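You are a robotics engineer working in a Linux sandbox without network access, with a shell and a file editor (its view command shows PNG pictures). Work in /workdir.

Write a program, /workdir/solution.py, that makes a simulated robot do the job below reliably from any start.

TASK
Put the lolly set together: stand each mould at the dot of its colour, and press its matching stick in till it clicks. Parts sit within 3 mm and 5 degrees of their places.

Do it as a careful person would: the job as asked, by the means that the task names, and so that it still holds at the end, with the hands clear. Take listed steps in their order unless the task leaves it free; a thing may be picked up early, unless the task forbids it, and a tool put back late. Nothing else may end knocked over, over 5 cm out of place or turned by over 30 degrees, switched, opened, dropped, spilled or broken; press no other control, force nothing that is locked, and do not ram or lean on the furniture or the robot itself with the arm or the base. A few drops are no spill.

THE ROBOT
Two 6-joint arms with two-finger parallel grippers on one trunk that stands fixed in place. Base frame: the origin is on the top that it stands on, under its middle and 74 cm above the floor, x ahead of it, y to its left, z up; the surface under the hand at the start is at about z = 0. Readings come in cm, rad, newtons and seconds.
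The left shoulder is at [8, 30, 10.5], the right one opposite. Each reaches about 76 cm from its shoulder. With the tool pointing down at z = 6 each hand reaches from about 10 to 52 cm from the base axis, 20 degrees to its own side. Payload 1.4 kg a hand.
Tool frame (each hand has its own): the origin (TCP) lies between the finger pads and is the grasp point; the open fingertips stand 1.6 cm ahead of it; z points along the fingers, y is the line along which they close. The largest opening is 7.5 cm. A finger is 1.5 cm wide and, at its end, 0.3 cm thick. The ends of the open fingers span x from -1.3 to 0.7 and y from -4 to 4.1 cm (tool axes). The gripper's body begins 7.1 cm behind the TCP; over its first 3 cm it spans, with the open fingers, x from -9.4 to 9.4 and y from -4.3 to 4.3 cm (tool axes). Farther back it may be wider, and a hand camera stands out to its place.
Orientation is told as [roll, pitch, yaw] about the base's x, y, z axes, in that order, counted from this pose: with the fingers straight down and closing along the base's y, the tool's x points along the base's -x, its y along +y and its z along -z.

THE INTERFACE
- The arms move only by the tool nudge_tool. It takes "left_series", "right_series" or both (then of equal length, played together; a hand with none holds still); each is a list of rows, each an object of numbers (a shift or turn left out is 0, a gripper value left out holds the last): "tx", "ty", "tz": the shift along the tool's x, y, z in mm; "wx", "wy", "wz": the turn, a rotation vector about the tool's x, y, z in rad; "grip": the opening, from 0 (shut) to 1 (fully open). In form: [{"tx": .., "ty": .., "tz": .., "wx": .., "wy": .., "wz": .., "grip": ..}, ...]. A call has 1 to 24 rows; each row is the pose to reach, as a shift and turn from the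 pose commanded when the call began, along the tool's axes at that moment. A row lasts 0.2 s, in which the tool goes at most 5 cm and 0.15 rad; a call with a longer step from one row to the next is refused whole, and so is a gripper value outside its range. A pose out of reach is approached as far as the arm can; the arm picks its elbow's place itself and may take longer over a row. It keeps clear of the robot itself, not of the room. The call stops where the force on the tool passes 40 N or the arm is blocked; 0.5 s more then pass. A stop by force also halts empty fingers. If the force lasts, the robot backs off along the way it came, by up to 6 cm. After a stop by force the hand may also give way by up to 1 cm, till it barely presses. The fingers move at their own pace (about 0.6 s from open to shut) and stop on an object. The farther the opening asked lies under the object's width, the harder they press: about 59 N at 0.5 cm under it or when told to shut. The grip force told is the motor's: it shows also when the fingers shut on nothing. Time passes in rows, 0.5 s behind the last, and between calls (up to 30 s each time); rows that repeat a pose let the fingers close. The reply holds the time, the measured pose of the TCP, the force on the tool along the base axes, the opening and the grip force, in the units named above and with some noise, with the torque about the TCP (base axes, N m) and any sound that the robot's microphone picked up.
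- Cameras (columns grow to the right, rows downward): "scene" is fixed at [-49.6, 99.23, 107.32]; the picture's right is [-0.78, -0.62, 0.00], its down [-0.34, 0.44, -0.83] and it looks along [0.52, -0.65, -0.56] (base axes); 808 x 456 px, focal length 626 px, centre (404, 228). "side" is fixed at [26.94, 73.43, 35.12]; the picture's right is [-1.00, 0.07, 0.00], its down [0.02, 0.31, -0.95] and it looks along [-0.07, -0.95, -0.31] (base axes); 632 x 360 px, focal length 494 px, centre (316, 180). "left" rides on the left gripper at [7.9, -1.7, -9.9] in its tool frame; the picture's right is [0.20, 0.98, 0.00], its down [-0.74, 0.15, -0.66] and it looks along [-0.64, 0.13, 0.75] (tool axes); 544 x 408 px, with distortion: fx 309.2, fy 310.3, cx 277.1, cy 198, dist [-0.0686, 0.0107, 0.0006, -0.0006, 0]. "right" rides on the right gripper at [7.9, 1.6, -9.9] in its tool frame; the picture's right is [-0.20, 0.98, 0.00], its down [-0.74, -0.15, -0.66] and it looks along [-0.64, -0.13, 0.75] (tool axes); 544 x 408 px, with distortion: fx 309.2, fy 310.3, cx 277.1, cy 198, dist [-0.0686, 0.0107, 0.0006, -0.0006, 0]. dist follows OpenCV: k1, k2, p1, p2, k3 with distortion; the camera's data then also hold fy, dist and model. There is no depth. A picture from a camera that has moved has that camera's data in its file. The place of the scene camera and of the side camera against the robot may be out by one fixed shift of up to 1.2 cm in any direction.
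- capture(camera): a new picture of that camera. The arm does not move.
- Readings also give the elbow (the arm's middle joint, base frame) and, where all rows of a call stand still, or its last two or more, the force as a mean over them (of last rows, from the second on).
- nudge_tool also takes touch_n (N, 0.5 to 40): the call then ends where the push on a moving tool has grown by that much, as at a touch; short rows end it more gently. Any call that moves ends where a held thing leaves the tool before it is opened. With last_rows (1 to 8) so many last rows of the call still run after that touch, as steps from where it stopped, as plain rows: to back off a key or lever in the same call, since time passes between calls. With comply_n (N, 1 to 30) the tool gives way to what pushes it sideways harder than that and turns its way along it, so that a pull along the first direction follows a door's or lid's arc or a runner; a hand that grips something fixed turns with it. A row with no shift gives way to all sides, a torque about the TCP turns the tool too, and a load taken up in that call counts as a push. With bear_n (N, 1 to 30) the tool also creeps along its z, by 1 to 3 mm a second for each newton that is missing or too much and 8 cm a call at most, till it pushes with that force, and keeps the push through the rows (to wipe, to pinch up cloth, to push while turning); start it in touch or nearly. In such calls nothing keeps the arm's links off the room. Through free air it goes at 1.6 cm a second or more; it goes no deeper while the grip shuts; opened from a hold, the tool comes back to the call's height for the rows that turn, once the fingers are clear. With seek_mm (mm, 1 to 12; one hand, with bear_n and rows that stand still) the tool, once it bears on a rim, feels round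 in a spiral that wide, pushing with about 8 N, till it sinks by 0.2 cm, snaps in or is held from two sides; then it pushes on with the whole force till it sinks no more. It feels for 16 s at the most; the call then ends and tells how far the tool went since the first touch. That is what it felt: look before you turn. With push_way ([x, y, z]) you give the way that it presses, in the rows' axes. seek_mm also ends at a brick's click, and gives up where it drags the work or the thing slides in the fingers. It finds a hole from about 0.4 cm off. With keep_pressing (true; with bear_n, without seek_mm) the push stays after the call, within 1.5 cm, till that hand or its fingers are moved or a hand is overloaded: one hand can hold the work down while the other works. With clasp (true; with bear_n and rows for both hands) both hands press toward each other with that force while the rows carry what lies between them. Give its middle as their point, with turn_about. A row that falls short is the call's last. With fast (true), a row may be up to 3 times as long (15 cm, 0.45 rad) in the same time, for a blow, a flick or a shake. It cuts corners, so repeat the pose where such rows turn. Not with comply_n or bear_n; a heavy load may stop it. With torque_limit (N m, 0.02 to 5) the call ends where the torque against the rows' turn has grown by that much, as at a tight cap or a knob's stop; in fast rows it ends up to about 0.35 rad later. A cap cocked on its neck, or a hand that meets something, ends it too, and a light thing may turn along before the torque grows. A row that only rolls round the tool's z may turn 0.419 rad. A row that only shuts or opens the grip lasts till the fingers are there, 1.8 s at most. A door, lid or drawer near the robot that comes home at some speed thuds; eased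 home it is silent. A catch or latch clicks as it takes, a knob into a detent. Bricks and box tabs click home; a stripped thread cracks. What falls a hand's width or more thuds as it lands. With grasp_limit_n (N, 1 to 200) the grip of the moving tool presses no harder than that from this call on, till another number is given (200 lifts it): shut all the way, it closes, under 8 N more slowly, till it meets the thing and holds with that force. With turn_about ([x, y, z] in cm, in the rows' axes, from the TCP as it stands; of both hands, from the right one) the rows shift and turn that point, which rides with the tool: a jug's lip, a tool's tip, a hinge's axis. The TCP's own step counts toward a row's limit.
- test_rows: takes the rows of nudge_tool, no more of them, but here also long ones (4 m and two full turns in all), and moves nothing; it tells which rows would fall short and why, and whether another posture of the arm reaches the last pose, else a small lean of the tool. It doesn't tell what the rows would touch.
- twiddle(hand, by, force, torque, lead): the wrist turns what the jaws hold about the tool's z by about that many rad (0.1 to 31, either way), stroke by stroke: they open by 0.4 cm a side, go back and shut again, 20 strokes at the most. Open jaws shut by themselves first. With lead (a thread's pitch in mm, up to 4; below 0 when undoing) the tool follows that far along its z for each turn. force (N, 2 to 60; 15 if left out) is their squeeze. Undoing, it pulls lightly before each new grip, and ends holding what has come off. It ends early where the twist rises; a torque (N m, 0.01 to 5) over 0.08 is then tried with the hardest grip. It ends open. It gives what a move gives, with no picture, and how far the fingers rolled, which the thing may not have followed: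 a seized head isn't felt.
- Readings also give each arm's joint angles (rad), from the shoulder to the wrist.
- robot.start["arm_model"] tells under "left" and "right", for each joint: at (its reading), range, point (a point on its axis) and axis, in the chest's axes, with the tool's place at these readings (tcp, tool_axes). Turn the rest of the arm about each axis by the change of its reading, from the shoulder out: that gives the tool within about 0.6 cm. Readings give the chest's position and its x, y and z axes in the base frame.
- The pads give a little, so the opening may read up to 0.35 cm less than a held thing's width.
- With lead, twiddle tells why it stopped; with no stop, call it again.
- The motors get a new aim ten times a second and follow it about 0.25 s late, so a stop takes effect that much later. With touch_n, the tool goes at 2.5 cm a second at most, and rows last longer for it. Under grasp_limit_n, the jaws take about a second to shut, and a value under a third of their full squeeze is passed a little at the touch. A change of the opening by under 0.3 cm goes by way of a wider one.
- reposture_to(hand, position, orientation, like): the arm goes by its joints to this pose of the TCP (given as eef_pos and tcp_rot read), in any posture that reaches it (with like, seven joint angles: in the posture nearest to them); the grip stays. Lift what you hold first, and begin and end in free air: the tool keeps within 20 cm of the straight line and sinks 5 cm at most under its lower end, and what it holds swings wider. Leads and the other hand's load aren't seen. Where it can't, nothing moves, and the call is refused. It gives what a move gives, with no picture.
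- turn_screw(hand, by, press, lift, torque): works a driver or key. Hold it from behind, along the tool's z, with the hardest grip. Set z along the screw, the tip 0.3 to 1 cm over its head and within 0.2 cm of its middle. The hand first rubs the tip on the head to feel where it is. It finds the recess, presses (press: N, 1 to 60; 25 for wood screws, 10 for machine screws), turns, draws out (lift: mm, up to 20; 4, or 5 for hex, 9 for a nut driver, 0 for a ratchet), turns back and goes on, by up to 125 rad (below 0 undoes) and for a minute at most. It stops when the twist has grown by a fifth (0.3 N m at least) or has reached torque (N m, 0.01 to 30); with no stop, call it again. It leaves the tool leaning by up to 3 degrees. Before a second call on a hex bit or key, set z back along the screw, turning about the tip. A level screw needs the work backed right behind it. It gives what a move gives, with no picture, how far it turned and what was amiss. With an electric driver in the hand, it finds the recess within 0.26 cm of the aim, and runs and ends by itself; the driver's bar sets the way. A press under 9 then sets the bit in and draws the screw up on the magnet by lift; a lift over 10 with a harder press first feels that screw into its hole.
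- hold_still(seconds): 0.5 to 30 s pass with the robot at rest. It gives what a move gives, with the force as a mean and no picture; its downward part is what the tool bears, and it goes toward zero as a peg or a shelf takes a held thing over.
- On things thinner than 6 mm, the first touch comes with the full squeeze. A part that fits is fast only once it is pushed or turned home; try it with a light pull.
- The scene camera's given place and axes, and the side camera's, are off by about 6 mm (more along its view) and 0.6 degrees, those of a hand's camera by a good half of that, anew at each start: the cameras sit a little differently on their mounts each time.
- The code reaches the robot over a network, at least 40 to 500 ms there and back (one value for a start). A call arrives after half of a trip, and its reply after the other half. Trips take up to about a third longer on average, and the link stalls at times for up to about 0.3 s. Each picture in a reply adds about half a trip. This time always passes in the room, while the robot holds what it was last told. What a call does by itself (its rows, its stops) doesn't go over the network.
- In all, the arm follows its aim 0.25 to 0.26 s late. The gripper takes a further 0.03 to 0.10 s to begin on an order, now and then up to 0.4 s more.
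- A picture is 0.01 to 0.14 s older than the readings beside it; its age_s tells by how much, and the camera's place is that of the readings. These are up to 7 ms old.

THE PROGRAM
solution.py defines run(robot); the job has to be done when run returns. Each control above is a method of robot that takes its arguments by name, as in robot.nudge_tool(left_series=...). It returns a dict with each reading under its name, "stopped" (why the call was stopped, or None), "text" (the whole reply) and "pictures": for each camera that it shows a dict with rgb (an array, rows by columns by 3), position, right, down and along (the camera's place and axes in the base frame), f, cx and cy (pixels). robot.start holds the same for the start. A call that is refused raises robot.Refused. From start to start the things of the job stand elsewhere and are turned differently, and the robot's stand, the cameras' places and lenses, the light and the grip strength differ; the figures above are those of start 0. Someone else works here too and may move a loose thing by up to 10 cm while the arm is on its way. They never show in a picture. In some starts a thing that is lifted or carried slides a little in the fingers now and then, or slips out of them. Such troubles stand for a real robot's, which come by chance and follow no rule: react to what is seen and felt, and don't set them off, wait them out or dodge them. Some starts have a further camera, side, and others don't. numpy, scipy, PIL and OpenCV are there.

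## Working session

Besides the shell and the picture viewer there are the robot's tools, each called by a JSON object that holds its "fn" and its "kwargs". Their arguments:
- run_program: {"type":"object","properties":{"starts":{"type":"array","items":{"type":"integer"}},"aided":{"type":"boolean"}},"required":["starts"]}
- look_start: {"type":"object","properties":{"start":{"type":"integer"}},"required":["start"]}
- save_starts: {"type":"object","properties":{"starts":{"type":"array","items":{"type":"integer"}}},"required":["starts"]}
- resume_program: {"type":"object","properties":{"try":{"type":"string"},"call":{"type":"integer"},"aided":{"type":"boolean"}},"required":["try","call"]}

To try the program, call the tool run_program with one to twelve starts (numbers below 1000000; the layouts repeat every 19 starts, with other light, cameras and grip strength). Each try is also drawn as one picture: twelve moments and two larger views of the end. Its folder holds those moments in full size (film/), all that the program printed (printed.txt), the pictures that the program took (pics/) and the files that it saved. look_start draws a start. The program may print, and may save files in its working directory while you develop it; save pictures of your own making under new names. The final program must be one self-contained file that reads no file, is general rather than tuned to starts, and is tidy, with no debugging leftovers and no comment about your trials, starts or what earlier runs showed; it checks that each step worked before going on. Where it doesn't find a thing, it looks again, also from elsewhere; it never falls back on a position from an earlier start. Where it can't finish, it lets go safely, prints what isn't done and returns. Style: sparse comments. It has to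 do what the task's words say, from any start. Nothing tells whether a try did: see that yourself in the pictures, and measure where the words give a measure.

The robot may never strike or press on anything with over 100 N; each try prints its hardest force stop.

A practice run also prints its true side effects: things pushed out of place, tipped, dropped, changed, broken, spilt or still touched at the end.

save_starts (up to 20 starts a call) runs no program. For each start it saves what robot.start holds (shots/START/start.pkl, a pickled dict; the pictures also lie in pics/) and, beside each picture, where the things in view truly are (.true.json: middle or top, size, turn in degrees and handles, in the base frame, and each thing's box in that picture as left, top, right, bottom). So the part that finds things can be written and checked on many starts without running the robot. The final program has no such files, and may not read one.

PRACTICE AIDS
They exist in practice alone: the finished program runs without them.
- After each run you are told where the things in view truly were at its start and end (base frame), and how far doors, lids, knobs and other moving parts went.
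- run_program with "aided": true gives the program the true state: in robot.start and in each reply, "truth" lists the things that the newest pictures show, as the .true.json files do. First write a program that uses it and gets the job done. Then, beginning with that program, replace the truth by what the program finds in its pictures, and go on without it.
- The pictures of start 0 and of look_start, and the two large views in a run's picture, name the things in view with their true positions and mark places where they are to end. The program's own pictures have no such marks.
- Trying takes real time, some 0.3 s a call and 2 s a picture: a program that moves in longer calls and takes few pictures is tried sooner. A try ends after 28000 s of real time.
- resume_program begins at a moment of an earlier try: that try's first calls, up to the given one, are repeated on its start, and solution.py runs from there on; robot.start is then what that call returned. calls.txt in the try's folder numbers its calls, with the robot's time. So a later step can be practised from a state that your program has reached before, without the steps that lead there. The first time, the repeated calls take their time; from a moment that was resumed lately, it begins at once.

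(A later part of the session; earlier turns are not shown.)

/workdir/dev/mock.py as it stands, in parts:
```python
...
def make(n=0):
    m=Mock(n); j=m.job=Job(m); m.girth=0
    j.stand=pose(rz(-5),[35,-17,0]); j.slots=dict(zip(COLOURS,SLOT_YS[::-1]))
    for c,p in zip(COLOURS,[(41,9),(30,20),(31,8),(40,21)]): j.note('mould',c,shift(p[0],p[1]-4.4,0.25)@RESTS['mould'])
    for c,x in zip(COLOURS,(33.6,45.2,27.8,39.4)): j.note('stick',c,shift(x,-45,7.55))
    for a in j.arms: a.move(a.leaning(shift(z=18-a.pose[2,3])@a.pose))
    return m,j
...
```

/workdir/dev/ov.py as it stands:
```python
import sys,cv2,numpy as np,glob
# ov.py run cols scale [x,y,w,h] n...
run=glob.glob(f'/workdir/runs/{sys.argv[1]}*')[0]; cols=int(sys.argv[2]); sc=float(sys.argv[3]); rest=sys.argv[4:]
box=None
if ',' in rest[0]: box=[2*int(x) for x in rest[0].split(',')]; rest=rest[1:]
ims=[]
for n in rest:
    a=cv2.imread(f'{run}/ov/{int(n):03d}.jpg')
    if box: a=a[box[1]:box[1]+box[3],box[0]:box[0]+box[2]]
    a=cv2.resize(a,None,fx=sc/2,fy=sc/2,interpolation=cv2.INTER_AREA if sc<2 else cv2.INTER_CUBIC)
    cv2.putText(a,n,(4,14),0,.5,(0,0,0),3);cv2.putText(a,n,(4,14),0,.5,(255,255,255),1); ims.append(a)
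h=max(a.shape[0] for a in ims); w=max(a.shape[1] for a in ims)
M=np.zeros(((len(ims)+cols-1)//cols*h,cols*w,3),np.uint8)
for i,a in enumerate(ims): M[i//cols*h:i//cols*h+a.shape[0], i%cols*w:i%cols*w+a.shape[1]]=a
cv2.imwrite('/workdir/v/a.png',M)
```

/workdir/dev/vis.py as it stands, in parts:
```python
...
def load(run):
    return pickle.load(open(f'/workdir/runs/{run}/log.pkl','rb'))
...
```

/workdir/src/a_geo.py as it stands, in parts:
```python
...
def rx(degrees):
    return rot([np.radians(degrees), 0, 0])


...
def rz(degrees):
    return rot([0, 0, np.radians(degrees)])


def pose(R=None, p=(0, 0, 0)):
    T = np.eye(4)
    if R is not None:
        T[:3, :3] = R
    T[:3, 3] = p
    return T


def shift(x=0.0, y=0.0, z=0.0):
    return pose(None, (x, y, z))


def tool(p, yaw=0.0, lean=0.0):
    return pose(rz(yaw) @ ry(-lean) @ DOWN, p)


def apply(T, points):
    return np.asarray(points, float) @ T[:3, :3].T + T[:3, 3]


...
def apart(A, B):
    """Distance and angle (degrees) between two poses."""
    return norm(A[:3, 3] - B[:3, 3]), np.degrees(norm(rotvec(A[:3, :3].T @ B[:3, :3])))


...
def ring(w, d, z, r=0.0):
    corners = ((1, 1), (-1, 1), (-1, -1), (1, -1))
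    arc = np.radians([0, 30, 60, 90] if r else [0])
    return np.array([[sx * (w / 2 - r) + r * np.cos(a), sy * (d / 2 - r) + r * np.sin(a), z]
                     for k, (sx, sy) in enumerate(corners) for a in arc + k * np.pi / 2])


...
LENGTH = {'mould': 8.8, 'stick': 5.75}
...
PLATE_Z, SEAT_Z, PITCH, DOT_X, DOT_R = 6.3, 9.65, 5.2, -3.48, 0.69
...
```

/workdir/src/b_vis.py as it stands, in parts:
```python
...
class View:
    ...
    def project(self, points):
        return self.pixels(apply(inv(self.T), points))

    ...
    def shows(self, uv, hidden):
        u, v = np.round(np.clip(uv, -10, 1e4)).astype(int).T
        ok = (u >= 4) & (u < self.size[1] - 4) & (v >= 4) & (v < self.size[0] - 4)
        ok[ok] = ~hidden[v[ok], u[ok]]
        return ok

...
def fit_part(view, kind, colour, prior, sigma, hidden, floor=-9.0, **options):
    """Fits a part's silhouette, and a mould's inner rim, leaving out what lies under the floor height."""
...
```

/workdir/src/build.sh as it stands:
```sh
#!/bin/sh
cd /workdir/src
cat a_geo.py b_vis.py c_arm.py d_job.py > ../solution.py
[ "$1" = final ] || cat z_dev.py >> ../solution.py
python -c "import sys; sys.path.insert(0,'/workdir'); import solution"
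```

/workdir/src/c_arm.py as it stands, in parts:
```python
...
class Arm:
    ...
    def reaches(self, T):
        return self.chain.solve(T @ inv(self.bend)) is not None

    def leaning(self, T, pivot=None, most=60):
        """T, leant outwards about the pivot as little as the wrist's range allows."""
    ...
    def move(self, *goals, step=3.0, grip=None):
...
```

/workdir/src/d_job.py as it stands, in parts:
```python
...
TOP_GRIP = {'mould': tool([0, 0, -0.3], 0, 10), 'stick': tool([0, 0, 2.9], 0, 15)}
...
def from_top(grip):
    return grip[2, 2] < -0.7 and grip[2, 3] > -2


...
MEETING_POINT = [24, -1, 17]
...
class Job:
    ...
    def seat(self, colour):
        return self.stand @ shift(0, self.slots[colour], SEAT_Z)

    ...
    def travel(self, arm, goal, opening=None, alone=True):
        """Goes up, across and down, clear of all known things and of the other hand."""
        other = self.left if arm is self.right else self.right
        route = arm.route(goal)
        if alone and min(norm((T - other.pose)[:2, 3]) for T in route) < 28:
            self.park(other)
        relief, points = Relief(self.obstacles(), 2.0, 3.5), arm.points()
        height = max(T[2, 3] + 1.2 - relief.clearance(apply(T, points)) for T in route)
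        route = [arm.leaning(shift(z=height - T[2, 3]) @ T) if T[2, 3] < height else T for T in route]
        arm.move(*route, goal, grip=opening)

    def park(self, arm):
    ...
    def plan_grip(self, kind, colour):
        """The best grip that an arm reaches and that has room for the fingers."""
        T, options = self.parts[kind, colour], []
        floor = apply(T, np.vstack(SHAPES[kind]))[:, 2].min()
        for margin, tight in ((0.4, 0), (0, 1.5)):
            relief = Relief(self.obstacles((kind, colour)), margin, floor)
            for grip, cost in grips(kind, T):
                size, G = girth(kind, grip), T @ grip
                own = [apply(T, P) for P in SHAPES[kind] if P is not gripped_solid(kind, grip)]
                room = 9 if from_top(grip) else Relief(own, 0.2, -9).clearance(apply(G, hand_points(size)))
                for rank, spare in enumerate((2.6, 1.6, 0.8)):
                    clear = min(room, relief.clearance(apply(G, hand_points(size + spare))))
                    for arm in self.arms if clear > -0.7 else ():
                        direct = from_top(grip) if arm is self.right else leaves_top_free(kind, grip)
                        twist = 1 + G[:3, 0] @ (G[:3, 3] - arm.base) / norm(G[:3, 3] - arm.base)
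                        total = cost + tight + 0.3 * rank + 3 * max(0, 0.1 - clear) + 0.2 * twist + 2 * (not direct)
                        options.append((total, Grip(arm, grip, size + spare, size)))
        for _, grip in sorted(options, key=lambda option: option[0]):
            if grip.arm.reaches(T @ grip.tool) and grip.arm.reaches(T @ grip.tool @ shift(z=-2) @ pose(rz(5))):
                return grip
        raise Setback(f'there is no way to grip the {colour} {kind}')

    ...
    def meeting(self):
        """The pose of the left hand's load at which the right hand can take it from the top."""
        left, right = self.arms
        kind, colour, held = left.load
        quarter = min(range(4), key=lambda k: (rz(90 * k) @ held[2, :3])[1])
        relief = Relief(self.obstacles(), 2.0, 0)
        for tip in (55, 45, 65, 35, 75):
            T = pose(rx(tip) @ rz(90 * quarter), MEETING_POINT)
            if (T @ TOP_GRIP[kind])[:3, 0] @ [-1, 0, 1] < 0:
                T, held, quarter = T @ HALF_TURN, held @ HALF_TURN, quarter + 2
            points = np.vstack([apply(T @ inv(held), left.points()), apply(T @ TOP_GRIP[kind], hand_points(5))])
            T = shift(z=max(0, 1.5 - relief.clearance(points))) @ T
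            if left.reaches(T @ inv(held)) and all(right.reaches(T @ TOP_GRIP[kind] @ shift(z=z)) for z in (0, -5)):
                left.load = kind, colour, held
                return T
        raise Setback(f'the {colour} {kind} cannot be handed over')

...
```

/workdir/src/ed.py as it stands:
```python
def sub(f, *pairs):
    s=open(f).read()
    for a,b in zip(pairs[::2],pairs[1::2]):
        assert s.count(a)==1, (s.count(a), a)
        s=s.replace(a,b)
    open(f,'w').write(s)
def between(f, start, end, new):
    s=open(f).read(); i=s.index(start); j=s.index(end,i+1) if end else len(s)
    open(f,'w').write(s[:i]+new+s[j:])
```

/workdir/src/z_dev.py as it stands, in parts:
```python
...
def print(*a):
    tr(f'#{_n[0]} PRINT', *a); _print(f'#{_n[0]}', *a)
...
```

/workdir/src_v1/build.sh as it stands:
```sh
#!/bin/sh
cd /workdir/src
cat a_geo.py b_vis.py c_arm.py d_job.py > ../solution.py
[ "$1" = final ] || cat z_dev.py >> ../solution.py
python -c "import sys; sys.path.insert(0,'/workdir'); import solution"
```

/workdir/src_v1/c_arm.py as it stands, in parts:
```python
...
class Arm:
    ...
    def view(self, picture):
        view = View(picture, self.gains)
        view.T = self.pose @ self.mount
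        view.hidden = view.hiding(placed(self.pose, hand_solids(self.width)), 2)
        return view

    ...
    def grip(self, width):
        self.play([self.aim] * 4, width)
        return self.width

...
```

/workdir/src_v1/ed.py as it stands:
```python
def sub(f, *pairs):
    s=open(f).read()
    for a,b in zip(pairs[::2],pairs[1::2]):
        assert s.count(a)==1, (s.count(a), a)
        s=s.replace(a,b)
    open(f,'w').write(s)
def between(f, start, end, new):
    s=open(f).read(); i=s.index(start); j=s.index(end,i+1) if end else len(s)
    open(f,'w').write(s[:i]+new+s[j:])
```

```bash
cd /workdir && cat > /tmp/t.py <<'E'
import sys; sys.path.insert(0,'/workdir/dev')
from mock import *
m,j=make(); L,R=j.arms
for kind,h in (('mould',-6.6),('stick',-3.4)):
  for q in (0,1,2,3):
    for yaw in (-45,-30,-15,0,15):
        row=''
        for tip in (25,35,45,55,65,75,85):
            T=pose(rz(yaw)@rx(tip),MEETING_POINT); G=T@pose(rx(-90),[0,.8,h])@tool([0,0,0],-90,15)
            P=T@pose(rz(90*q))@TOP_GRIP[kind]
            row+=f' {"L" if L.reaches(G) else "-"}{"R" if R.reaches(P) else "-"}{"r" if R.reaches(P@shift(z=-5)) else "-"}'
        print(kind,q,yaw,row, 'x',P[:3,0])
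  break
E
python /tmp/t.py
```

```text
#0 mould 0 -45  -Rr -Rr -Rr -Rr -Rr -Rr -Rr x [-0.57  0.82 -0.02]
#0 mould 0 -30  LRr LRr LRr LRr LRr LRr LRr x [-0.77  0.64 -0.02]
#0 mould 0 -15  LRr LRr LRr LRr LRr LRr LRr x [-0.91  0.42 -0.02]
#0 mould 0 0  LRr LRr LRr LRr LRr LRr LRr x [-0.98  0.17 -0.02]
#0 mould 0 15  LRr LRr LRr LRr LRr LRr LRr x [-1.   -0.09 -0.02]
#0 mould 1 -45  -Rr -Rr -Rr -Rr -Rr -Rr -R- x [ 0.06  0.06 -1.  ]
#0 mould 1 -30  LRr LRr LRr LRr LRr LRr LR- x [ 0.04  0.08 -1.  ]
#0 mould 1 -15  LRr LRr LRr LRr LRr LRr LRr x [ 0.02  0.08 -1.  ]
#0 mould 1 0  LRr LRr LRr LRr LRr LRr LRr x [-0.    0.09 -1.  ]
#0 mould 1 15  LRr LRr LRr LRr LRr LRr LR- x [-0.02  0.08 -1.  ]
#0 mould 2 -45  -Rr -Rr -Rr -Rr -Rr -Rr -Rr x [ 0.82 -0.57 -0.02]
#0 mould 2 -30  LRr LRr LRr LRr LRr LRr LRr x [ 0.94 -0.34 -0.02]
#0 mould 2 -15  LRr LRr LRr LRr LRr LRr LRr x [ 1.   -0.09 -0.02]
#0 mould 2 0  L-- L-- L-- L-- L-- LR- LRr x [ 0.98  0.17 -0.02]
#0 mould 2 15  L-- L-- L-- L-- L-- L-- L-- x [ 0.91  0.42 -0.02]
#0 mould 3 -45  --- --- --- --- --- --- --- x [0.18 0.18 0.97]
#0 mould 3 -30  L-- L-- L-- L-- L-- L-- L-- x [0.13 0.22 0.97]
#0 mould 3 -15  L-- L-- L-- L-- L-- L-- L-- x [0.07 0.25 0.97]
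#0 mould 3 0  L-- L-- L-- L-- L-- L-- L-- x [0.   0.26 0.97]
#0 mould 3 15  L-- L-r L-r L-r L-r L-r L-r x [-0.07  0.25  0.97]
```

```bash
cd /workdir/src && python - <<'E'
from ed import *
sub('d_job.py', "@ [-1, 0, 1] < 0:", "@ [1, 0, 1] > 0:",
"    return grip[2, 2] < -0.7 and grip[2, 3] > -2\n", "    return grip[2, 2] < -0.75 and grip[2, 3] > -2 and abs(grip[1, 1]) > 0.7\n",
"""        route = [arm.leaning(shift(z=height - T[2, 3]) @ T) if T[2, 3] < height else T for T in route]
        arm.move(*route, goal, grip=opening)
""", """        way = []
        for T in route:
            with suppress(OutOfReach):
                way.append(arm.leaning(shift(z=height - T[2, 3]) @ T) if T[2, 3] < height else T)
        arm.move(*way, goal, grip=opening)
""",
"""            if grip.arm.reaches(T @ grip.tool) and grip.arm.reaches(T @ grip.tool @ shift(z=-2) @ pose(rz(5))):
                return grip
""", """            with suppress(OutOfReach):
                if all(grip.arm.reaches(T @ grip.tool @ pose(rz(turn))) for turn in (-5, 5)):
                    grip.arm.leaning(shift(z=7) @ T @ grip.tool, most=20)
                    return grip
""")
E
./build.sh; cd ..; python dev/mock.py 1 40 | tail -40 | cut -c4-170 | awk 'NR==3||NR>5' | grep -v "lean15 open[73].[48] g[41].[82]', 'meet tip55 z17"
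```

```text
stick [20. 26.] 6 90 ['left z-4.6 lean15 open2.9 g0.2', 'meet tip55 z17']
mould [ 16. -11.] -15 90 ['left z-6.6 lean15 open5.2 g2.6', 'meet tip55 z17']
stick [21. 12.] -111 90 ['left z-3.6 lean15 open2.9 g0.3', 'laid [16.19 -2.81  2.36] head-135 tilt109', 'right z-3.5 lean15 open2.9 g0.3', 'laid [21.05 -3.54  2.5 ] he
mould [ 45. -20.] 32 90 ['right z-4.0 lean15 open5.2 g2.6', 'laid [18.72  0.28  2.5 ] head-45 tilt90', 'left z-6.6 lean15 open5.2 g2.6', 'meet tip55 z17']
mould [ 37. -35.] 97 90 ['right z-6.6 lean15 open5.2 g2.6', 'laid [20.56 -1.56  2.5 ] head-45 tilt90', 'left z-6.6 lean15 open5.2 g2.6', 'meet tip55 z17']
stick [ 42. -50.] 117 90 ['right z-4.6 lean15 open2.9 g0.3', 'laid [22.48 -3.48  2.36] head-45 tilt109', 'left z-3.5 lean15 open2.9 g0.3', 'meet tip55 z17']
mould [ 48. -35.] -88 90 ['right z-6.6 lean15 open5.2 g2.6', 'laid [20.1  -1.91  2.5 ] head-60 tilt90', 'left z-6.6 lean15 open5.2 g2.6', 'meet tip55 z17']
stick [24.  8.] 71 90 ['left z-4.6 lean15 open2.9 g0.2', 'meet tip55 z17']
mould [ 18. -14.] -103 90 ['left z-6.6 lean15 open5.2 g2.6', 'laid [17.44 -1.56  2.5 ] head-135 tilt90', 'right z-6.6 lean15 open5.2 g2.6', 'laid [20.1  -1.91  2.5 ] h
stick [ 41. -34.] -153 0 there is no way to grip the red stick
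mould [20.  5.] -81 90 ['right z-6.6 lean15 open5.2 g2.6', 'laid [20.1  -1.91  2.5 ] head-60 tilt90', 'left z-6.6 lean15 open5.2 g2.6', 'meet tip55 z17']
stick [ 24. -33.] -76 90 ['right z-3.6 lean15 open2.9 g0.3', 'laid [20.99 -3.44  2.36] head-60 tilt109', 'left z-4.5 lean15 open2.9 g0.3', 'meet tip55 z17']
mould [39. -1.] 38 90 ['left z-6.6 lean15 open5.2 g2.6', 'meet tip55 z17']
```

{"fn": "run_program", "kwargs": {"starts": [6,12,13], "aided": true}}

```text
start 6: the program ran to its end; ended at 1483 s after 1330 calls; force stops 0; side effects: none; picture: runs/012_start6/film.png
truly, at the start (base frame, cm): lolly stand middle [32.3, -12.1, 3.2], turned -85.0 degrees; red lolly mould middle [38.8, 9.5, 2.0], turned -85.0 degrees; yellow lolly mould middle [27.8, 21.1, 2.0], turned -85.0 degrees; green lolly mould middle [28.9, 8.7, 2.0], turned -85.0 degrees; blue lolly mould middle [37.8, 21.9, 2.0], turned -85.0 degrees; red lolly stick middle [34.5, -48.0, 7.0], turned -101.0 degrees; yellow lolly stick middle [46.6, -50.3, 7.0], turned -101.0 degrees; green lolly stick middle [28.4, -46.8, 7.0], turned -101.0 degrees; blue lolly stick middle [40.5, -49.1, 7.0], turned -101.0 degrees; mould board middle [33.3, 15.3, 0.4], turned -85.0 degrees; stick board middle [37.5, -48.5, 3.4], turned -101.0 degrees; wooden tray middle [40.0, 62.2, 1.3], turned -90.0 degrees; folded green t-shirt middle [11.6, 60.8, 3.0], turned -89.0 degrees; folded green t-shirt middle [12.1, 61.3, 1.0], turned -91.0 degrees; lolly set leaflet middle [61.1, -8.5, 13.3], turned -88.0 degrees
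truly, at the end (base frame, cm): lolly stand middle [32.3, -12.0, 3.2], turned -85.0 degrees; red lolly mould middle [31.7, -4.2, 5.3], turned -85.0 degrees; yellow lolly mould middle [32.1, -9.3, 5.3], turned -86.0 degrees; green lolly mould middle [32.5, -14.5, 5.3], turned -85.0 degrees; blue lolly mould middle [32.8, -19.8, 5.3], turned -85.0 degrees; red lolly stick middle [31.7, -4.2, 9.2], turned -86.0 degrees; yellow lolly stick middle [32.2, -9.3, 9.2], turned -86.0 degrees; green lolly stick middle [32.5, -14.5, 9.2], turned -85.0 degrees; blue lolly stick middle [32.9, -19.7, 9.1], turned -87.0 degrees; mould board middle [33.3, 15.3, 0.4], turned -85.0 degrees; stick board middle [37.5, -48.5, 3.4], turned -101.0 degrees; folded green t-shirt middle [11.6, 60.8, 3.0], turned -89.0 degrees; folded green t-shirt middle [12.1, 61.3, 1.0], turned -91.0 degrees; wooden tray middle [40.0, 62.2, 1.3], turned -90.0 degrees
#411 Trying again: the green stick is not home
#441 Trying again: the green stick is not home
#470 Trying again: the green stick is not home
#502 Trying again: the green stick is not home
#532 Trying again: the green stick is not home
#559 Trying again: the green stick is not home
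#589 Trying again: the green stick is not home
#620 Trying again: the green stick is not home
#662 Trying again: the blue stick is not home
#689 Trying again: the blue stick is not home
#717 Trying again: the blue stick is not home
#744 Trying again: the blue stick is not home
#774 Trying again: the blue stick is not home
#802 Trying again: the blue stick is not home
#831 Trying again: the blue stick is not home
#859 Trying again: the blue stick is not home
#893 Trying again: the green stick is not home
#921 Trying again: the green stick is not home
#952 Trying again: the green stick is not home
#982 Trying again: the green stick is not home
#1012 Trying again: the green stick is not home
#1040 Trying again: the green stick is not home
#1070 Trying again: the green stick is not home
#1097 Trying again: the green stick is not home
#1124 Trying again: the blue stick is not home
#1156 Trying again: the blue stick is not home
#1186 Trying again: the blue stick is not home
#1215 Trying again: the blue stick is not home
#1242 Trying again: the blue stick is not home
#1271 Trying again: the blue stick is not home
#1297 Trying again: the blue stick is not home
#1326 Trying again: the blue stick is not home
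#1330 Not in place: green stick, blue stick
#1330 calls 1330 cpu 142

start 12: the program ran to its end; ended at 643 s after 483 calls; force stops 0; side effects: none; picture: runs/012_start12/film.png
truly, at the start (base frame, cm): lolly stand middle [38.7, -14.6, 3.2], turned -84.0 degrees; red lolly mould middle [42.9, 8.2, 2.0], turned -92.0 degrees; yellow lolly mould middle [33.4, 21.0, 2.0], turned -92.0 degrees; green lolly mould middle [32.9, 8.6, 2.0], turned -92.0 degrees; blue lolly mould middle [43.3, 20.6, 2.0], turned -92.0 degrees; red lolly stick middle [33.5, -47.3, 7.0], turned -97.0 degrees; yellow lolly stick middle [45.8, -48.9, 7.0], turned -97.0 degrees; green lolly stick middle [27.4, -46.6, 7.0], turned -97.0 degrees; blue lolly stick middle [39.7, -48.1, 7.0], turned -97.0 degrees; mould board middle [38.1, 14.6, 0.4], turned -92.0 degrees; stick board middle [36.6, -47.7, 3.4], turned -97.0 degrees; wooden tray middle [40.0, 62.2, 1.3], turned -90.0 degrees; folded green t-shirt middle [11.6, 60.8, 3.0], turned -89.0 degrees; folded green t-shirt middle [12.1, 61.3, 1.0], turned -91.0 degrees
truly, at the end (base frame, cm): lolly stand middle [38.7, -14.6, 3.2], turned -84.0 degrees; red lolly mould middle [38.0, -6.8, 5.3], turned -84.0 degrees; yellow lolly mould middle [38.5, -12.0, 5.3], turned -84.0 degrees; green lolly mould middle [38.9, -17.1, 5.3], turned -84.0 degrees; blue lolly mould middle [39.4, -22.3, 5.3], turned -84.0 degrees; red lolly stick middle [38.0, -6.8, 9.2], turned -84.0 degrees; yellow lolly stick middle [38.5, -12.0, 9.2], turned -85.0 degrees; green lolly stick middle [38.9, -17.2, 9.2], turned -84.0 degrees; blue lolly stick middle [39.5, -22.3, 9.2], turned -85.0 degrees; stick board middle [36.6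, -47.7, 3.4], turned -97.0 degrees; mould board middle [38.1, 14.6, 0.4], turned -92.0 degrees; folded green t-shirt middle [11.6, 60.8, 3.0], turned -89.0 degrees; folded green t-shirt middle [12.1, 61.3, 1.0], turned -91.0 degrees; wooden tray middle [40.0, 62.2, 1.3], turned -90.0 degrees; lolly set leaflet middle [61.9, -14.6, 13.3], turned -87.0 degrees
#317 Trying again: the yellow stick is not where it was
#483 The lolly set is together.
#483 calls 483 cpu 75

start 13: the program ran to its end; ended at 1230 s after 798 calls; force stops 0; side effects: none; picture: runs/012_start13/film.png
truly, at the start (base frame, cm): lolly stand middle [35.4, -14.0, 3.2], turned -121.0 degrees; red lolly mould middle [38.0, 8.3, 2.0], turned -90.0 degrees; yellow lolly mould middle [28.1, 20.8, 2.0], turned -90.0 degrees; green lolly mould middle [28.0, 8.4, 2.0], turned -90.0 degrees; blue lolly mould middle [38.1, 20.7, 2.0], turned -90.0 degrees; red lolly stick middle [34.9, -47.6, 7.0], turned -84.0 degrees; yellow lolly stick middle [47.2, -46.3, 7.0], turned -84.0 degrees; green lolly stick middle [28.7, -48.3, 7.0], turned -84.0 degrees; blue lolly stick middle [41.0, -46.9, 7.0], turned -84.0 degrees; mould board middle [33.1, 14.6, 0.4], turned -90.0 degrees; stick board middle [37.9, -47.3, 3.4], turned -84.0 degrees; wooden tray middle [40.0, 62.2, 1.3], turned -90.0 degrees
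truly, at the end (base frame, cm): lolly stand middle [35.4, -14.0, 3.2], turned -121.0 degrees; red lolly mould middle [39.4, -7.2, 5.3], turned -121.0 degrees; yellow lolly mould middle [36.7, -11.7, 5.3], turned -121.0 degrees; green lolly mould middle [34.1, -16.1, 5.3], turned -121.0 degrees; blue lolly mould middle [31.4, -20.6, 5.3], turned -121.0 degrees; red lolly stick middle [39.4, -7.2, 9.2], turned -121.0 degrees; yellow lolly stick middle [36.7, -11.6, 9.2], turned -121.0 degrees; green lolly stick middle [34.1, -16.1, 9.2], turned -120.0 degrees; blue lolly stick middle [31.4, -20.6, 9.1], turned -121.0 degrees; stick board middle [37.9, -47.3, 3.4], turned -84.0 degrees; mould board middle [33.1, 14.6, 0.4], turned -90.0 degrees; wooden tray middle [40.0, 62.2, 1.3], turned -90.0 degrees; lolly set leaflet middle [60.2, -13.8, 13.3], turned -84.0 degrees
#74 Trying again: the mould does not go in
#445 Trying again: the blue stick is not home
#474 Trying again: the blue stick is not home
#504 Trying again: the blue stick is not home
#533 Trying again: the blue stick is not home
#561 Trying again: the blue stick is not home
#589 Trying again: the blue stick is not home
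#617 Trying again: the blue stick is not home
#649 Trying again: the blue stick is not home
#680 Trying again: the blue stick is not home
#711 Trying again: the blue stick is not home
#739 Trying again: the blue stick is not home
#769 Trying again: the blue stick is not home
#798 The lolly set is together.
#798 calls 798 cpu 81
```

```bash
cd /workdir && for s in 6 12 13; do echo == $s; grep SEATED runs/012_start$s/trace.txt | head -11 | cut -c1-100; done; grep -c 'snap' runs/012_start6/trace.txt; sed -n '/== stand_mould/,/PRINT/p' runs/012_start13/trace.txt | head -75 | grep -v ' load \| stand \[' | cut -c1-150
```

```text
== 6
  #68 SEATED True mould 0.95 [ 0.07  0.03 -0.16] [-0.72 -0.4   0.19]
  #125 SEATED True mould 1.00 [0.03 0.06 0.03] [ 0.3  -0.38 -0.1 ]
  #186 SEATED True mould 0.91 [ 0.    0.01 -0.07] [ 1.18 -0.26  0.18]
  #256 SEATED True mould 0.92 [ 0.01  0.02 -0.16] [ 0.7  -0.48 -0.13]
  #293 SEATED True stick 0.99 [ 0.28  0.01 -0.12] [ 0.6  -1.34 -0.07]
  #367 SEATED True stick 0.97 [ 0.25  0.   -0.08] [-0.02 -0.73 -0.65]
  #411 SEATED False stick 0.00 [ 0.3  -0.08 -0.29] [ 0.93 -0.72  0.82]
  #441 SEATED False stick 0.00 [ 0.32 -0.09 -0.34] [ 0.77 -0.37  0.23]
  #470 SEATED False stick 0.00 [ 0.33 -0.08 -0.38] [ 0.68 -0.27  0.82]
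  #502 SEATED False stick 0.00 [ 0.32 -0.06 -0.34] [ 0.53 -0.27  0.95]
  #532 SEATED False stick 0.00 [ 0.34 -0.07 -0.35] [ 0.73 -0.22  0.82]
== 12
  #73 SEATED True mould 0.99 [ 0.01  0.06 -0.03] [-0.57  0.88  0.14]
  #126 SEATED True mould 1.00 [-0.04  0.07  0.07] [-0.57 -0.38  0.03]
  #189 SEATED True mould 1.00 [-0.07  0.04  0.02] [-1.6  -0.1   0.19]
  #253 SEATED True mould 0.97 [-0.11 -0.01  0.04] [ 0.38 -0.01 -0.06]
  #300 SEATED True stick 1.00 [ 0.24  0.06 -0.09] [ 0.2  -0.17 -0.04]
  #388 SEATED True stick 0.86 [ 0.31  0.   -0.03] [ 0.26  0.3  -0.62]
  #434 SEATED True stick 0.93 [ 0.07 -0.05 -0.11] [0.82 0.13 0.32]
  #481 SEATED True stick 1.00 [ 0.11 -0.01 -0.12] [ 0.26 -0.66 -0.05]
== 13
  #100 SEATED True mould 0.93 [-0.04 -0.02 -0.03] [-1.41 -0.19 -0.3 ]
  #158 SEATED True mould 1.00 [-0.02  0.    0.11] [ 0.19  0.11 -0.26]
  #213 SEATED True mould 0.95 [-0.07  0.08  0.04] [-1.19 -0.05  0.03]
  #267 SEATED True mould 0.96 [ 0.01  0.05 -0.08] [ 1.06 -0.66  0.1 ]
  #312 SEATED True stick 0.99 [ 0.2   0.07 -0.16] [ 0.31 -0.26  0.01]
  #359 SEATED True stick 1.00 [ 0.13  0.01 -0.07] [ 0.61  0.32 -0.48]
  #407 SEATED True stick 1.00 [ 0.18 -0.04 -0.21] [ 1.1  -0.07  0.68]
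  #445 SEATED False stick 0.00 [ 0.23  0.04 -0.27] [ 0.01 -0.33 -0.04]
  #474 SEATED True stick 1.00 [ 0.18  0.02 -0.24] [ 0.31 -0.34 -0.08]
  #504 SEATED False stick 0.00 [ 0.24  0.03 -0.29] [ 0.52 -0.2   0.4 ]
  #533 SEATED False stick 0.00 [ 0.21  0.01 -0.29] [ 0.6  -0.29  0.38]
4
#48 t=99.4 == stand_mould []
  #49 r n=13 at [33.49 -7.65 22.99] off [-0.11  0.02 -0.01] [ 0.1  -0.09  0.75] F [-1.4 -0.9 -2.4] w 2.48 
  #51 r n=6 at [38.63 -7.97 17.67] off [0.01 0.06 0.19] [ 0.2  -0.02  0.42] F [-1.6 -1.4 -1.7] w 2.48 
  #52 MEASURE [-0.37 -0.75  8.63] [ 5.8  -2.66 -0.04] tip [ 0.04  0.14 -0.12]
  #53 r n=3 at [38.81 -7.91 16.43] off [0.03 0.   0.4 ] [ 0.5  -0.54  0.11] F [ 0.   0.  -0.7] w 2.48 
  #54 MEASURE [-0.17 -0.58  7.4 ] [ 4.13 -2.11 -0.4 ] tip [ 0.15  0.05 -1.37]
  #55 r n=2 at [38.81 -7.88 15.41] off [-0.02 -0.12  0.3 ] [ 0.31 -0.38 -0.15] F [-1.5 -0.6 -0.6] w 2.48 
  #56 MEASURE [-0.12 -0.54  6.35] [ 2.42 -1.32 -0.43] tip [ 0.08 -0.17 -2.44]
  #57 r n=2 at [38.82 -7.8  15.27] off [-0.   -0.18  0.12] [-0.01 -0.04 -0.43] F [0.7 0.9 1.1] w 2.48 
  #58 MEASURE [-0.12 -0.48  6.19] [ 2.2  -1.22 -0.28] tip [ 0.07 -0.14 -2.6 ]
  #59 r n=2 at [38.92 -7.71 15.2 ] off [ 0.13 -0.19 -0.05] [-0.18  0.18 -0.68] F [ 0.2 -0.7  0.5] w 2.48 
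  #60 MEASURE [-0.08 -0.37  6.11] [ 2.42 -1.3  -0.22] tip [ 0.12  0.   -2.68]
  #61 r n=3 at [38.99 -7.54 14.19] off [-0.03 -0.29  0.85] [ 0.35 -0.93 -0.58] F [-2.8 -2.6  1.1] w 2.48 
  #62 MEASURE [-0.07 -0.17  5.13] [ 1.1  -0.64  0.03] tip [ 0.03  0.   -3.67]
  #63 r n=4 at [38.89 -7.56 14.67] off [ 0.21 -0.08 -0.72] [-0.71  0.88 -0.34] F [ 1.6  0.5 -1.4] w 2.48 
  #64 MEASURE [-0.17 -0.22  5.54] [ 1.61 -0.79  0.24] tip [-0.05  0.03 -3.26]
  #65 r n=2 at [38.72 -7.65 15.78] off [ 0.16 -0.03 -0.56] [-0.61  0.63 -0.2 ] F [ 2.5  1.8 -0.4] w 2.48 
  #66 MEASURE [-0.29 -0.4   6.67] [ 2.95 -1.44  0.23] tip [-0.06  0.06 -2.12]
  #67 r n=4 at [38.96 -7.55 14.4 ] off [-0.02 -0.12  0.53] [ 0.24 -0.65 -0.02] F [0.4 0.3 3.4] w 2.48 
  #68 MEASURE [-0.16 -0.16  5.32] [ 1.4  -0.63  0.23] tip [-0.07  0.05 -3.47]
  #69 r n=3 at [38.9  -7.67 14.96] off [ 0.18  0.04 -0.77] [-0.62  0.79  0.14] F [1.8 1.9 0.1] w 2.48 
  #70 MEASURE [-0.21 -0.27  5.84] [ 2.05 -0.95  0.21] tip [-0.07  0.05 -2.95]
  #71 r n=2 at [38.78 -7.85 15.66] off [ 0.12 -0.01 -0.71] [-0.66  0.77  0.16] F [ 0.2  0.4 -1.1] w 2.48 
  #72 MEASURE [-0.32 -0.47  6.57] [ 2.74 -1.29  0.1 ] tip [-0.13 -0.05 -2.22]
  #73 r n=4 at [38.97 -7.71 14.4 ] off [-0.18 -0.1   0.39] [ 0.24 -0.43  0.12] F [-0.2  0.3  1.7] w 2.48 
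  #74 MEASURE [-0.2  -0.24  5.32] [ 1.37 -0.61 -0.02] tip [-0.1  -0.03 -3.47]
#74 PRINT Trying again: the mould does not go in
#78 t=141.5 == stand_mould []
  #79 r n=6 at [33.24 -8.46 22.59] off [ 0.27 -0.04 -0.41] [-0.94  0.59 -0.18] F [ 1.2  0.6 -0.5] w 2.48 
  #81 r n=6 at [38.51 -8.1  17.62] off [-0.06 -0.13  0.13] [0.04 0.08 0.  ] F [-2.6 -1.6 -1.6] w 2.48 
  #82 MEASURE [-0.16 -0.94  8.56] [ 5.5  -0.51 -0.3 ] tip [-0.08 -0.09 -0.2 ]
  #83 r n=3 at [38.72 -7.71 16.36] off [-0.07 -0.19  0.25] [ 0.53 -0.02  0.03] F [-0.8 -0.7 -0.3] w 2.48 
  #84 MEASURE [-0.21 -0.44  7.3 ] [ 3.11 -1.28 -0.06] tip [-0.01  0.03 -1.48]
  #85 r n=2 at [38.9  -7.61 15.5 ] off [-0.03 -0.19  0.19] [ 0.44 -0.01  0.07] F [-0.9 -0.2 -0.6] w 2.48 
  #86 MEASURE [-0.06 -0.27  6.44] [ 1.72 -0.89 -0.04] tip [ 0.08 -0.   -2.35]
  #87 r n=4 at [39.08 -7.39 13.57] off [-0.02 -0.17  0.5 ] [ 0.21 -0.24  0.13] F [-0.4  0.   1.1] w 2.48 
  #88 MEASURE [-0.04  0.06  4.46] [-0.02 -0.3   0.07] tip [ 0.    0.06 -4.34]
  #89 r n=3 at [39.14 -7.32 11.1 ] off [ 0.03 -0.03 -0.01] [-0.17  0.04  0.24] F [2.2 1.1 0.9] w 2.48 
```

```bash
cd /workdir && python dev/ov.py 012_start13 3 3 190,10,170,150 60 62 68 74 86 88; grep ' load \| stand \[' runs/012_start13/trace.txt | awk '{n=substr($1,2)+0} n>=47&&n<=62||n>=80&&n<=88' | cut -c1-130
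```

```text
  #47 load 0.94 tool in part [-0.13 -0.01 -0.46] lean 9.3
  #50 stand [0.71, 0.93] [ 35.51 -14.33  -0.17] -30.4 bend [-0.36 -2.03  0.02] ([35.4, -14.0, 3.2], -31.0)
  #50 load 0.91 tool in part [-0.13 -0.01 -0.46] lean 9.3
  #52 stand [0.98, 0.99] [ 35.5  -14.35  -0.14] -29.9 bend [-0.57 -2.18  0.05] ([35.4, -14.0, 3.2], -31.0)
  #52 load 0.93 tool in part [-0.13 -0.01 -0.46] lean 9.3
  #54 stand [1.0, 1.0] [ 35.45 -14.34  -0.16] -29.8 bend [-0.59 -2.21  0.05] ([35.4, -14.0, 3.2], -31.0)
  #54 load 0.87 tool in part [-0.13 -0.01 -0.46] lean 9.3
  #56 stand [0.99, 0.99] [ 35.42 -14.32  -0.13] -29.7 bend [-0.57 -2.25  0.04] ([35.4, -14.0, 3.2], -31.0)
  #56 load 0.86 tool in part [-0.13 -0.01 -0.46] lean 9.3
  #58 stand [0.99, 0.99] [ 35.4  -14.29  -0.11] -29.7 bend [-0.52 -2.27  0.03] ([35.4, -14.0, 3.2], -31.0)
  #58 load 0.86 tool in part [-0.13 -0.01 -0.46] lean 9.3
  #60 stand [0.98, 0.98] [ 35.41 -14.28  -0.1 ] -29.7 bend [-0.51 -2.35  0.03] ([35.4, -14.0, 3.2], -31.0)
  #60 load 0.85 tool in part [-0.13 -0.01 -0.46] lean 9.3
  #62 stand [0.99, 0.99] [ 35.39 -14.27  -0.13] -29.6 bend [-0.6  -2.28  0.04] ([35.4, -14.0, 3.2], -31.0)
  #62 load 0.81 tool in part [-0.13 -0.01 -0.46] lean 9.3
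  #80 stand [0.7, 0.96] [ 35.49 -14.28  -0.15] -30.2 bend [-0.38 -2.1   0.06] ([35.4, -14.0, 3.2], -31.0)
  #80 load 0.95 tool in part [-0.13 -0.01 -0.46] lean 9.3
  #82 stand [0.99, 0.99] [ 35.4  -14.27  -0.15] -29.8 bend [-0.59 -2.13  0.1 ] ([35.4, -14.0, 3.2], -31.0)
  #82 load 0.96 tool in part [-0.21 -0.01 -0.44] lean 11.3
  #84 stand [1.0, 1.0] [ 35.42 -14.32  -0.14] -29.7 bend [-0.54 -2.25  0.08] ([35.4, -14.0, 3.2], -31.0)
  #84 load 0.84 tool in part [-0.21 -0.01 -0.44] lean 11.3
  #86 stand [0.98, 0.98] [ 35.4  -14.3   -0.15] -29.6 bend [-0.55 -2.22  0.08] ([35.4, -14.0, 3.2], -31.0)
  #86 load 0.86 tool in part [-0.21 -0.01 -0.44] lean 11.3
  #88 stand [0.99, 0.99] [ 35.41 -14.34  -0.09] -29.7 bend [-0.62 -2.21  0.09] ([35.4, -14.0, 3.2], -31.0)
  #88 load 0.76 tool in part [-0.21 -0.01 -0.44] lean 11.3
```

View /workdir/v/a.png

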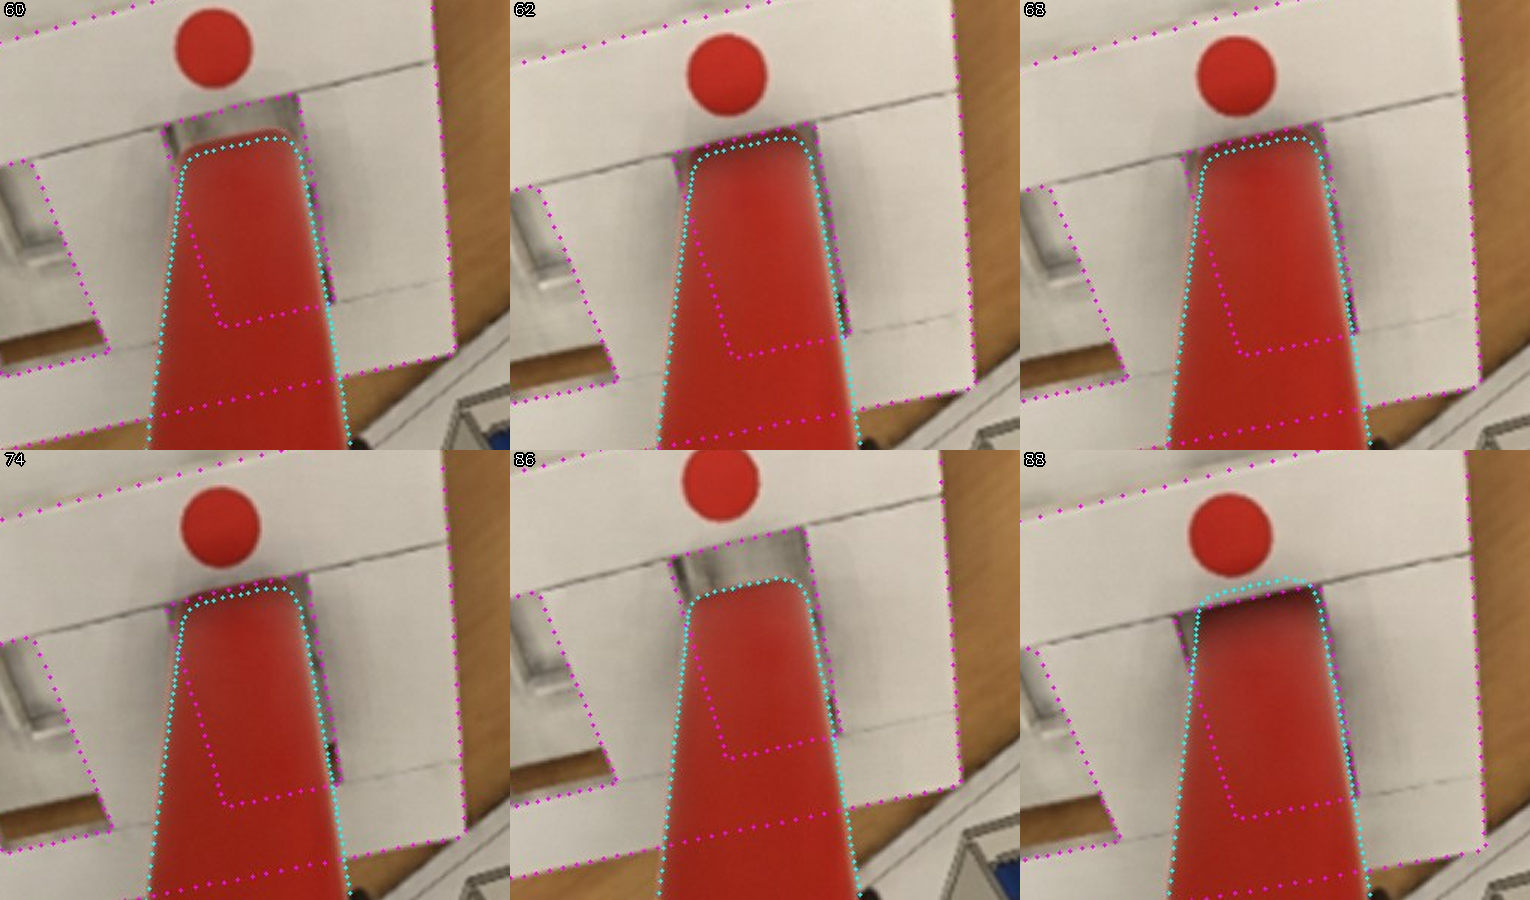

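```bash
cd /workdir/src && python - <<'E'
from ed import *
between('d_job.py', "        rim = ring(4.8, 2.6, 0)\n", "        return arm.pose @ arm.load[2]", '''        rim, tip = ring(4.8, 2.6, 0), np.array([[0, 0, -LENGTH[kind]]])
        rim_moved, tip_moved = (norm(view.project(apply(T, P)) - view.project(apply(before, P)), axis=1).mean()
                                for P in (rim, tip))
        tip_shows = apply(T, tip)[0, 2] > floor + 0.1 and view.shows(view.project(apply(T, tip)), hidden)[0]
        if fresh or rim_moved > 2 or tip_shows and tip_moved > 1:
            arm.load = kind, colour, inv(arm.pose) @ T
''')
between('d_job.py', "        floor = seat[2, 3] - (0.05", "        distance, angle = apart(seat, T)", '''        floor = seat[2, 3] - (0.65 if kind == 'stick' else SEAT_Z - PLATE_Z - 0.3)
        T, share = fit_part(view, kind, colour, seat, [0.04, 0.1, 0.5, 2, 2, 3], view.hidden, floor)
''')
E
./build.sh; cd ..; sed -n "/#300 SEATED/,/== press_stick/p" runs/012_start12/trace.txt | grep -v '^  #[0-9]* [lr] n=' | cut -c1-170
```

```text
  #300 SEATED True stick 1.00 [ 0.24  0.06 -0.09] [ 0.2  -0.17 -0.04]
#300 t=386.0 == fit ['stick', 'yellow']
#300 t=386.0 == search ['stick', 'yellow']
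#300 t=386.0 == park ['right']
  #303 stand [0.86, 0.83] [ 39.06 -15.39   0.52] 8.3 bend [-1.7   3.09  0.18] ([38.7, -14.6, 3.2], 6.0)
  #305 stand [0.95] [ 39.07 -14.76   0.89] 8.7 bend [ 2.39  3.38 -0.07] ([38.7, -14.6, 3.2], 6.0)
  #307 stand NOT SEEN [0.29, 0.37]
#307 t=404.1 == study ['left', 'stick', 'yellow']
  #309 stand NOT SEEN [0.25]
#309 t=410.2 == park ['right']
  #311 stand NOT SEEN [0.4]
#311 t=415.9 == park ['right']
  #313 stand NOT SEEN [0.29]
  SOLVE [309, 311]
  #313 find yellow stick 0.49 mid [ 36.29 -14.67  10.03] zaxis [0.82 0.31 0.49] xhead 136.3 ([45.8, -48.9, 7.0], -97.0)
#313 t=419.9 == grasp ['stick', 'yellow']
  #313 PLAN right at [0.   0.39 2.91] z [-0.   -0.99 -0.14] y [ 1. -0.  0.] open 3.1
#313 t=419.9 == park ['left']
  #317 find yellow stick 0.00 mid [ 36.29 -14.67  10.03] zaxis [0.82 0.31 0.49] xhead 136.3 ([45.8, -48.9, 7.0], -97.0)
  #317 find yellow stick 0.21 mid [ 50.5  -24.03   8.1 ] zaxis [ 0.05 -0.04  1.  ] xhead 34.9 ([45.8, -48.9, 7.0], -97.0)
#317 PRINT Trying again: the yellow stick is not where it was
#317 t=440.0 == regroup []
#321 t=446.6 == search ['stick', 'yellow']
  #323 stand [0.77, 0.4] [ 38.42 -15.38  -0.12] 4.2 bend [-0.14 -0.95  0.07] ([38.7, -14.6, 3.2], 6.0)
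  #325 stand [0.9, 0.9] [ 38.83 -15.13  -0.1 ] 3.8 bend [-1.64 -1.23  0.11] ([38.7, -14.6, 3.2], 6.0)
  #327 stand [0.83, 0.83] [ 38.88 -15.3   -0.08] 4.4 bend [ 1.62 -0.77  0.06] ([38.7, -14.6, 3.2], 6.0)
  #329 stand [0.75, 0.77] [ 38.28 -15.48  -0.26] 4.3 bend [-0.23 -0.44  0.17] ([38.7, -14.6, 3.2], 6.0)
  #331 stand [0.89, 0.89] [ 38.88 -15.09  -0.09] 3.9 bend [ 0.3  -2.19  0.11] ([38.7, -14.6, 3.2], 6.0)
  #333 stand [0.35, 0.86] [ 38.92 -15.26  -0.16] 3.8 bend [ 0.09 -1.74  0.12] ([38.7, -14.6, 3.2], 6.0)
#333 t=466.9 == study ['right', 'stick', 'yellow']
  #336 stand NOT SEEN [0.0]
  #338 stand NOT SEEN [0.0]
  #340 stand NOT SEEN [0.0]
  SOLVE [336, 338, 340]
  #340 find yellow stick 0.97 mid [ 46.   -48.57   8.08] zaxis [0.02 0.02 1.  ] xhead 171.0 ([45.8, -48.9, 7.0], -97.0)
#340 t=483.6 == grasp ['stick', 'yellow']
  #340 PLAN right at [0.  0.  2.9] z [-0.26  0.   -0.97] y [-0. -1.  0.] open 3.8
  #342 find yellow stick 0.98 mid [ 45.96 -48.46   8.14] zaxis [-0.    0.01  1.  ] xhead 171.6 ([45.8, -48.9, 7.0], -97.0)
  #342 PLAN right at [0.  0.  2.9] z [-0.26  0.   -0.97] y [-0. -1.  0.] open 3.8
  #345 find yellow stick 0.94 mid [ 45.89 -48.57   8.14] zaxis [-0.01  0.01  1.  ] xhead 171.4 ([45.8, -48.9, 7.0], -97.0)
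  #350 find yellow stick 0.67 mid [ 45.96 -48.64   8.16] zaxis [-0.  0.  1.] xhead 171.0 ([45.8, -48.9, 7.0], -97.0)
  #350 find blue stick 0.92 mid [ 39.7  -47.65   8.31] zaxis [-0.  0.  1.] xhead -8.8 ([39.7, -48.1, 7.0], -97.0)
  #355 load 0.85 tool in part [0.12 0.   3.01] lean 16.5
#355 t=506.6 == press_stick []
```

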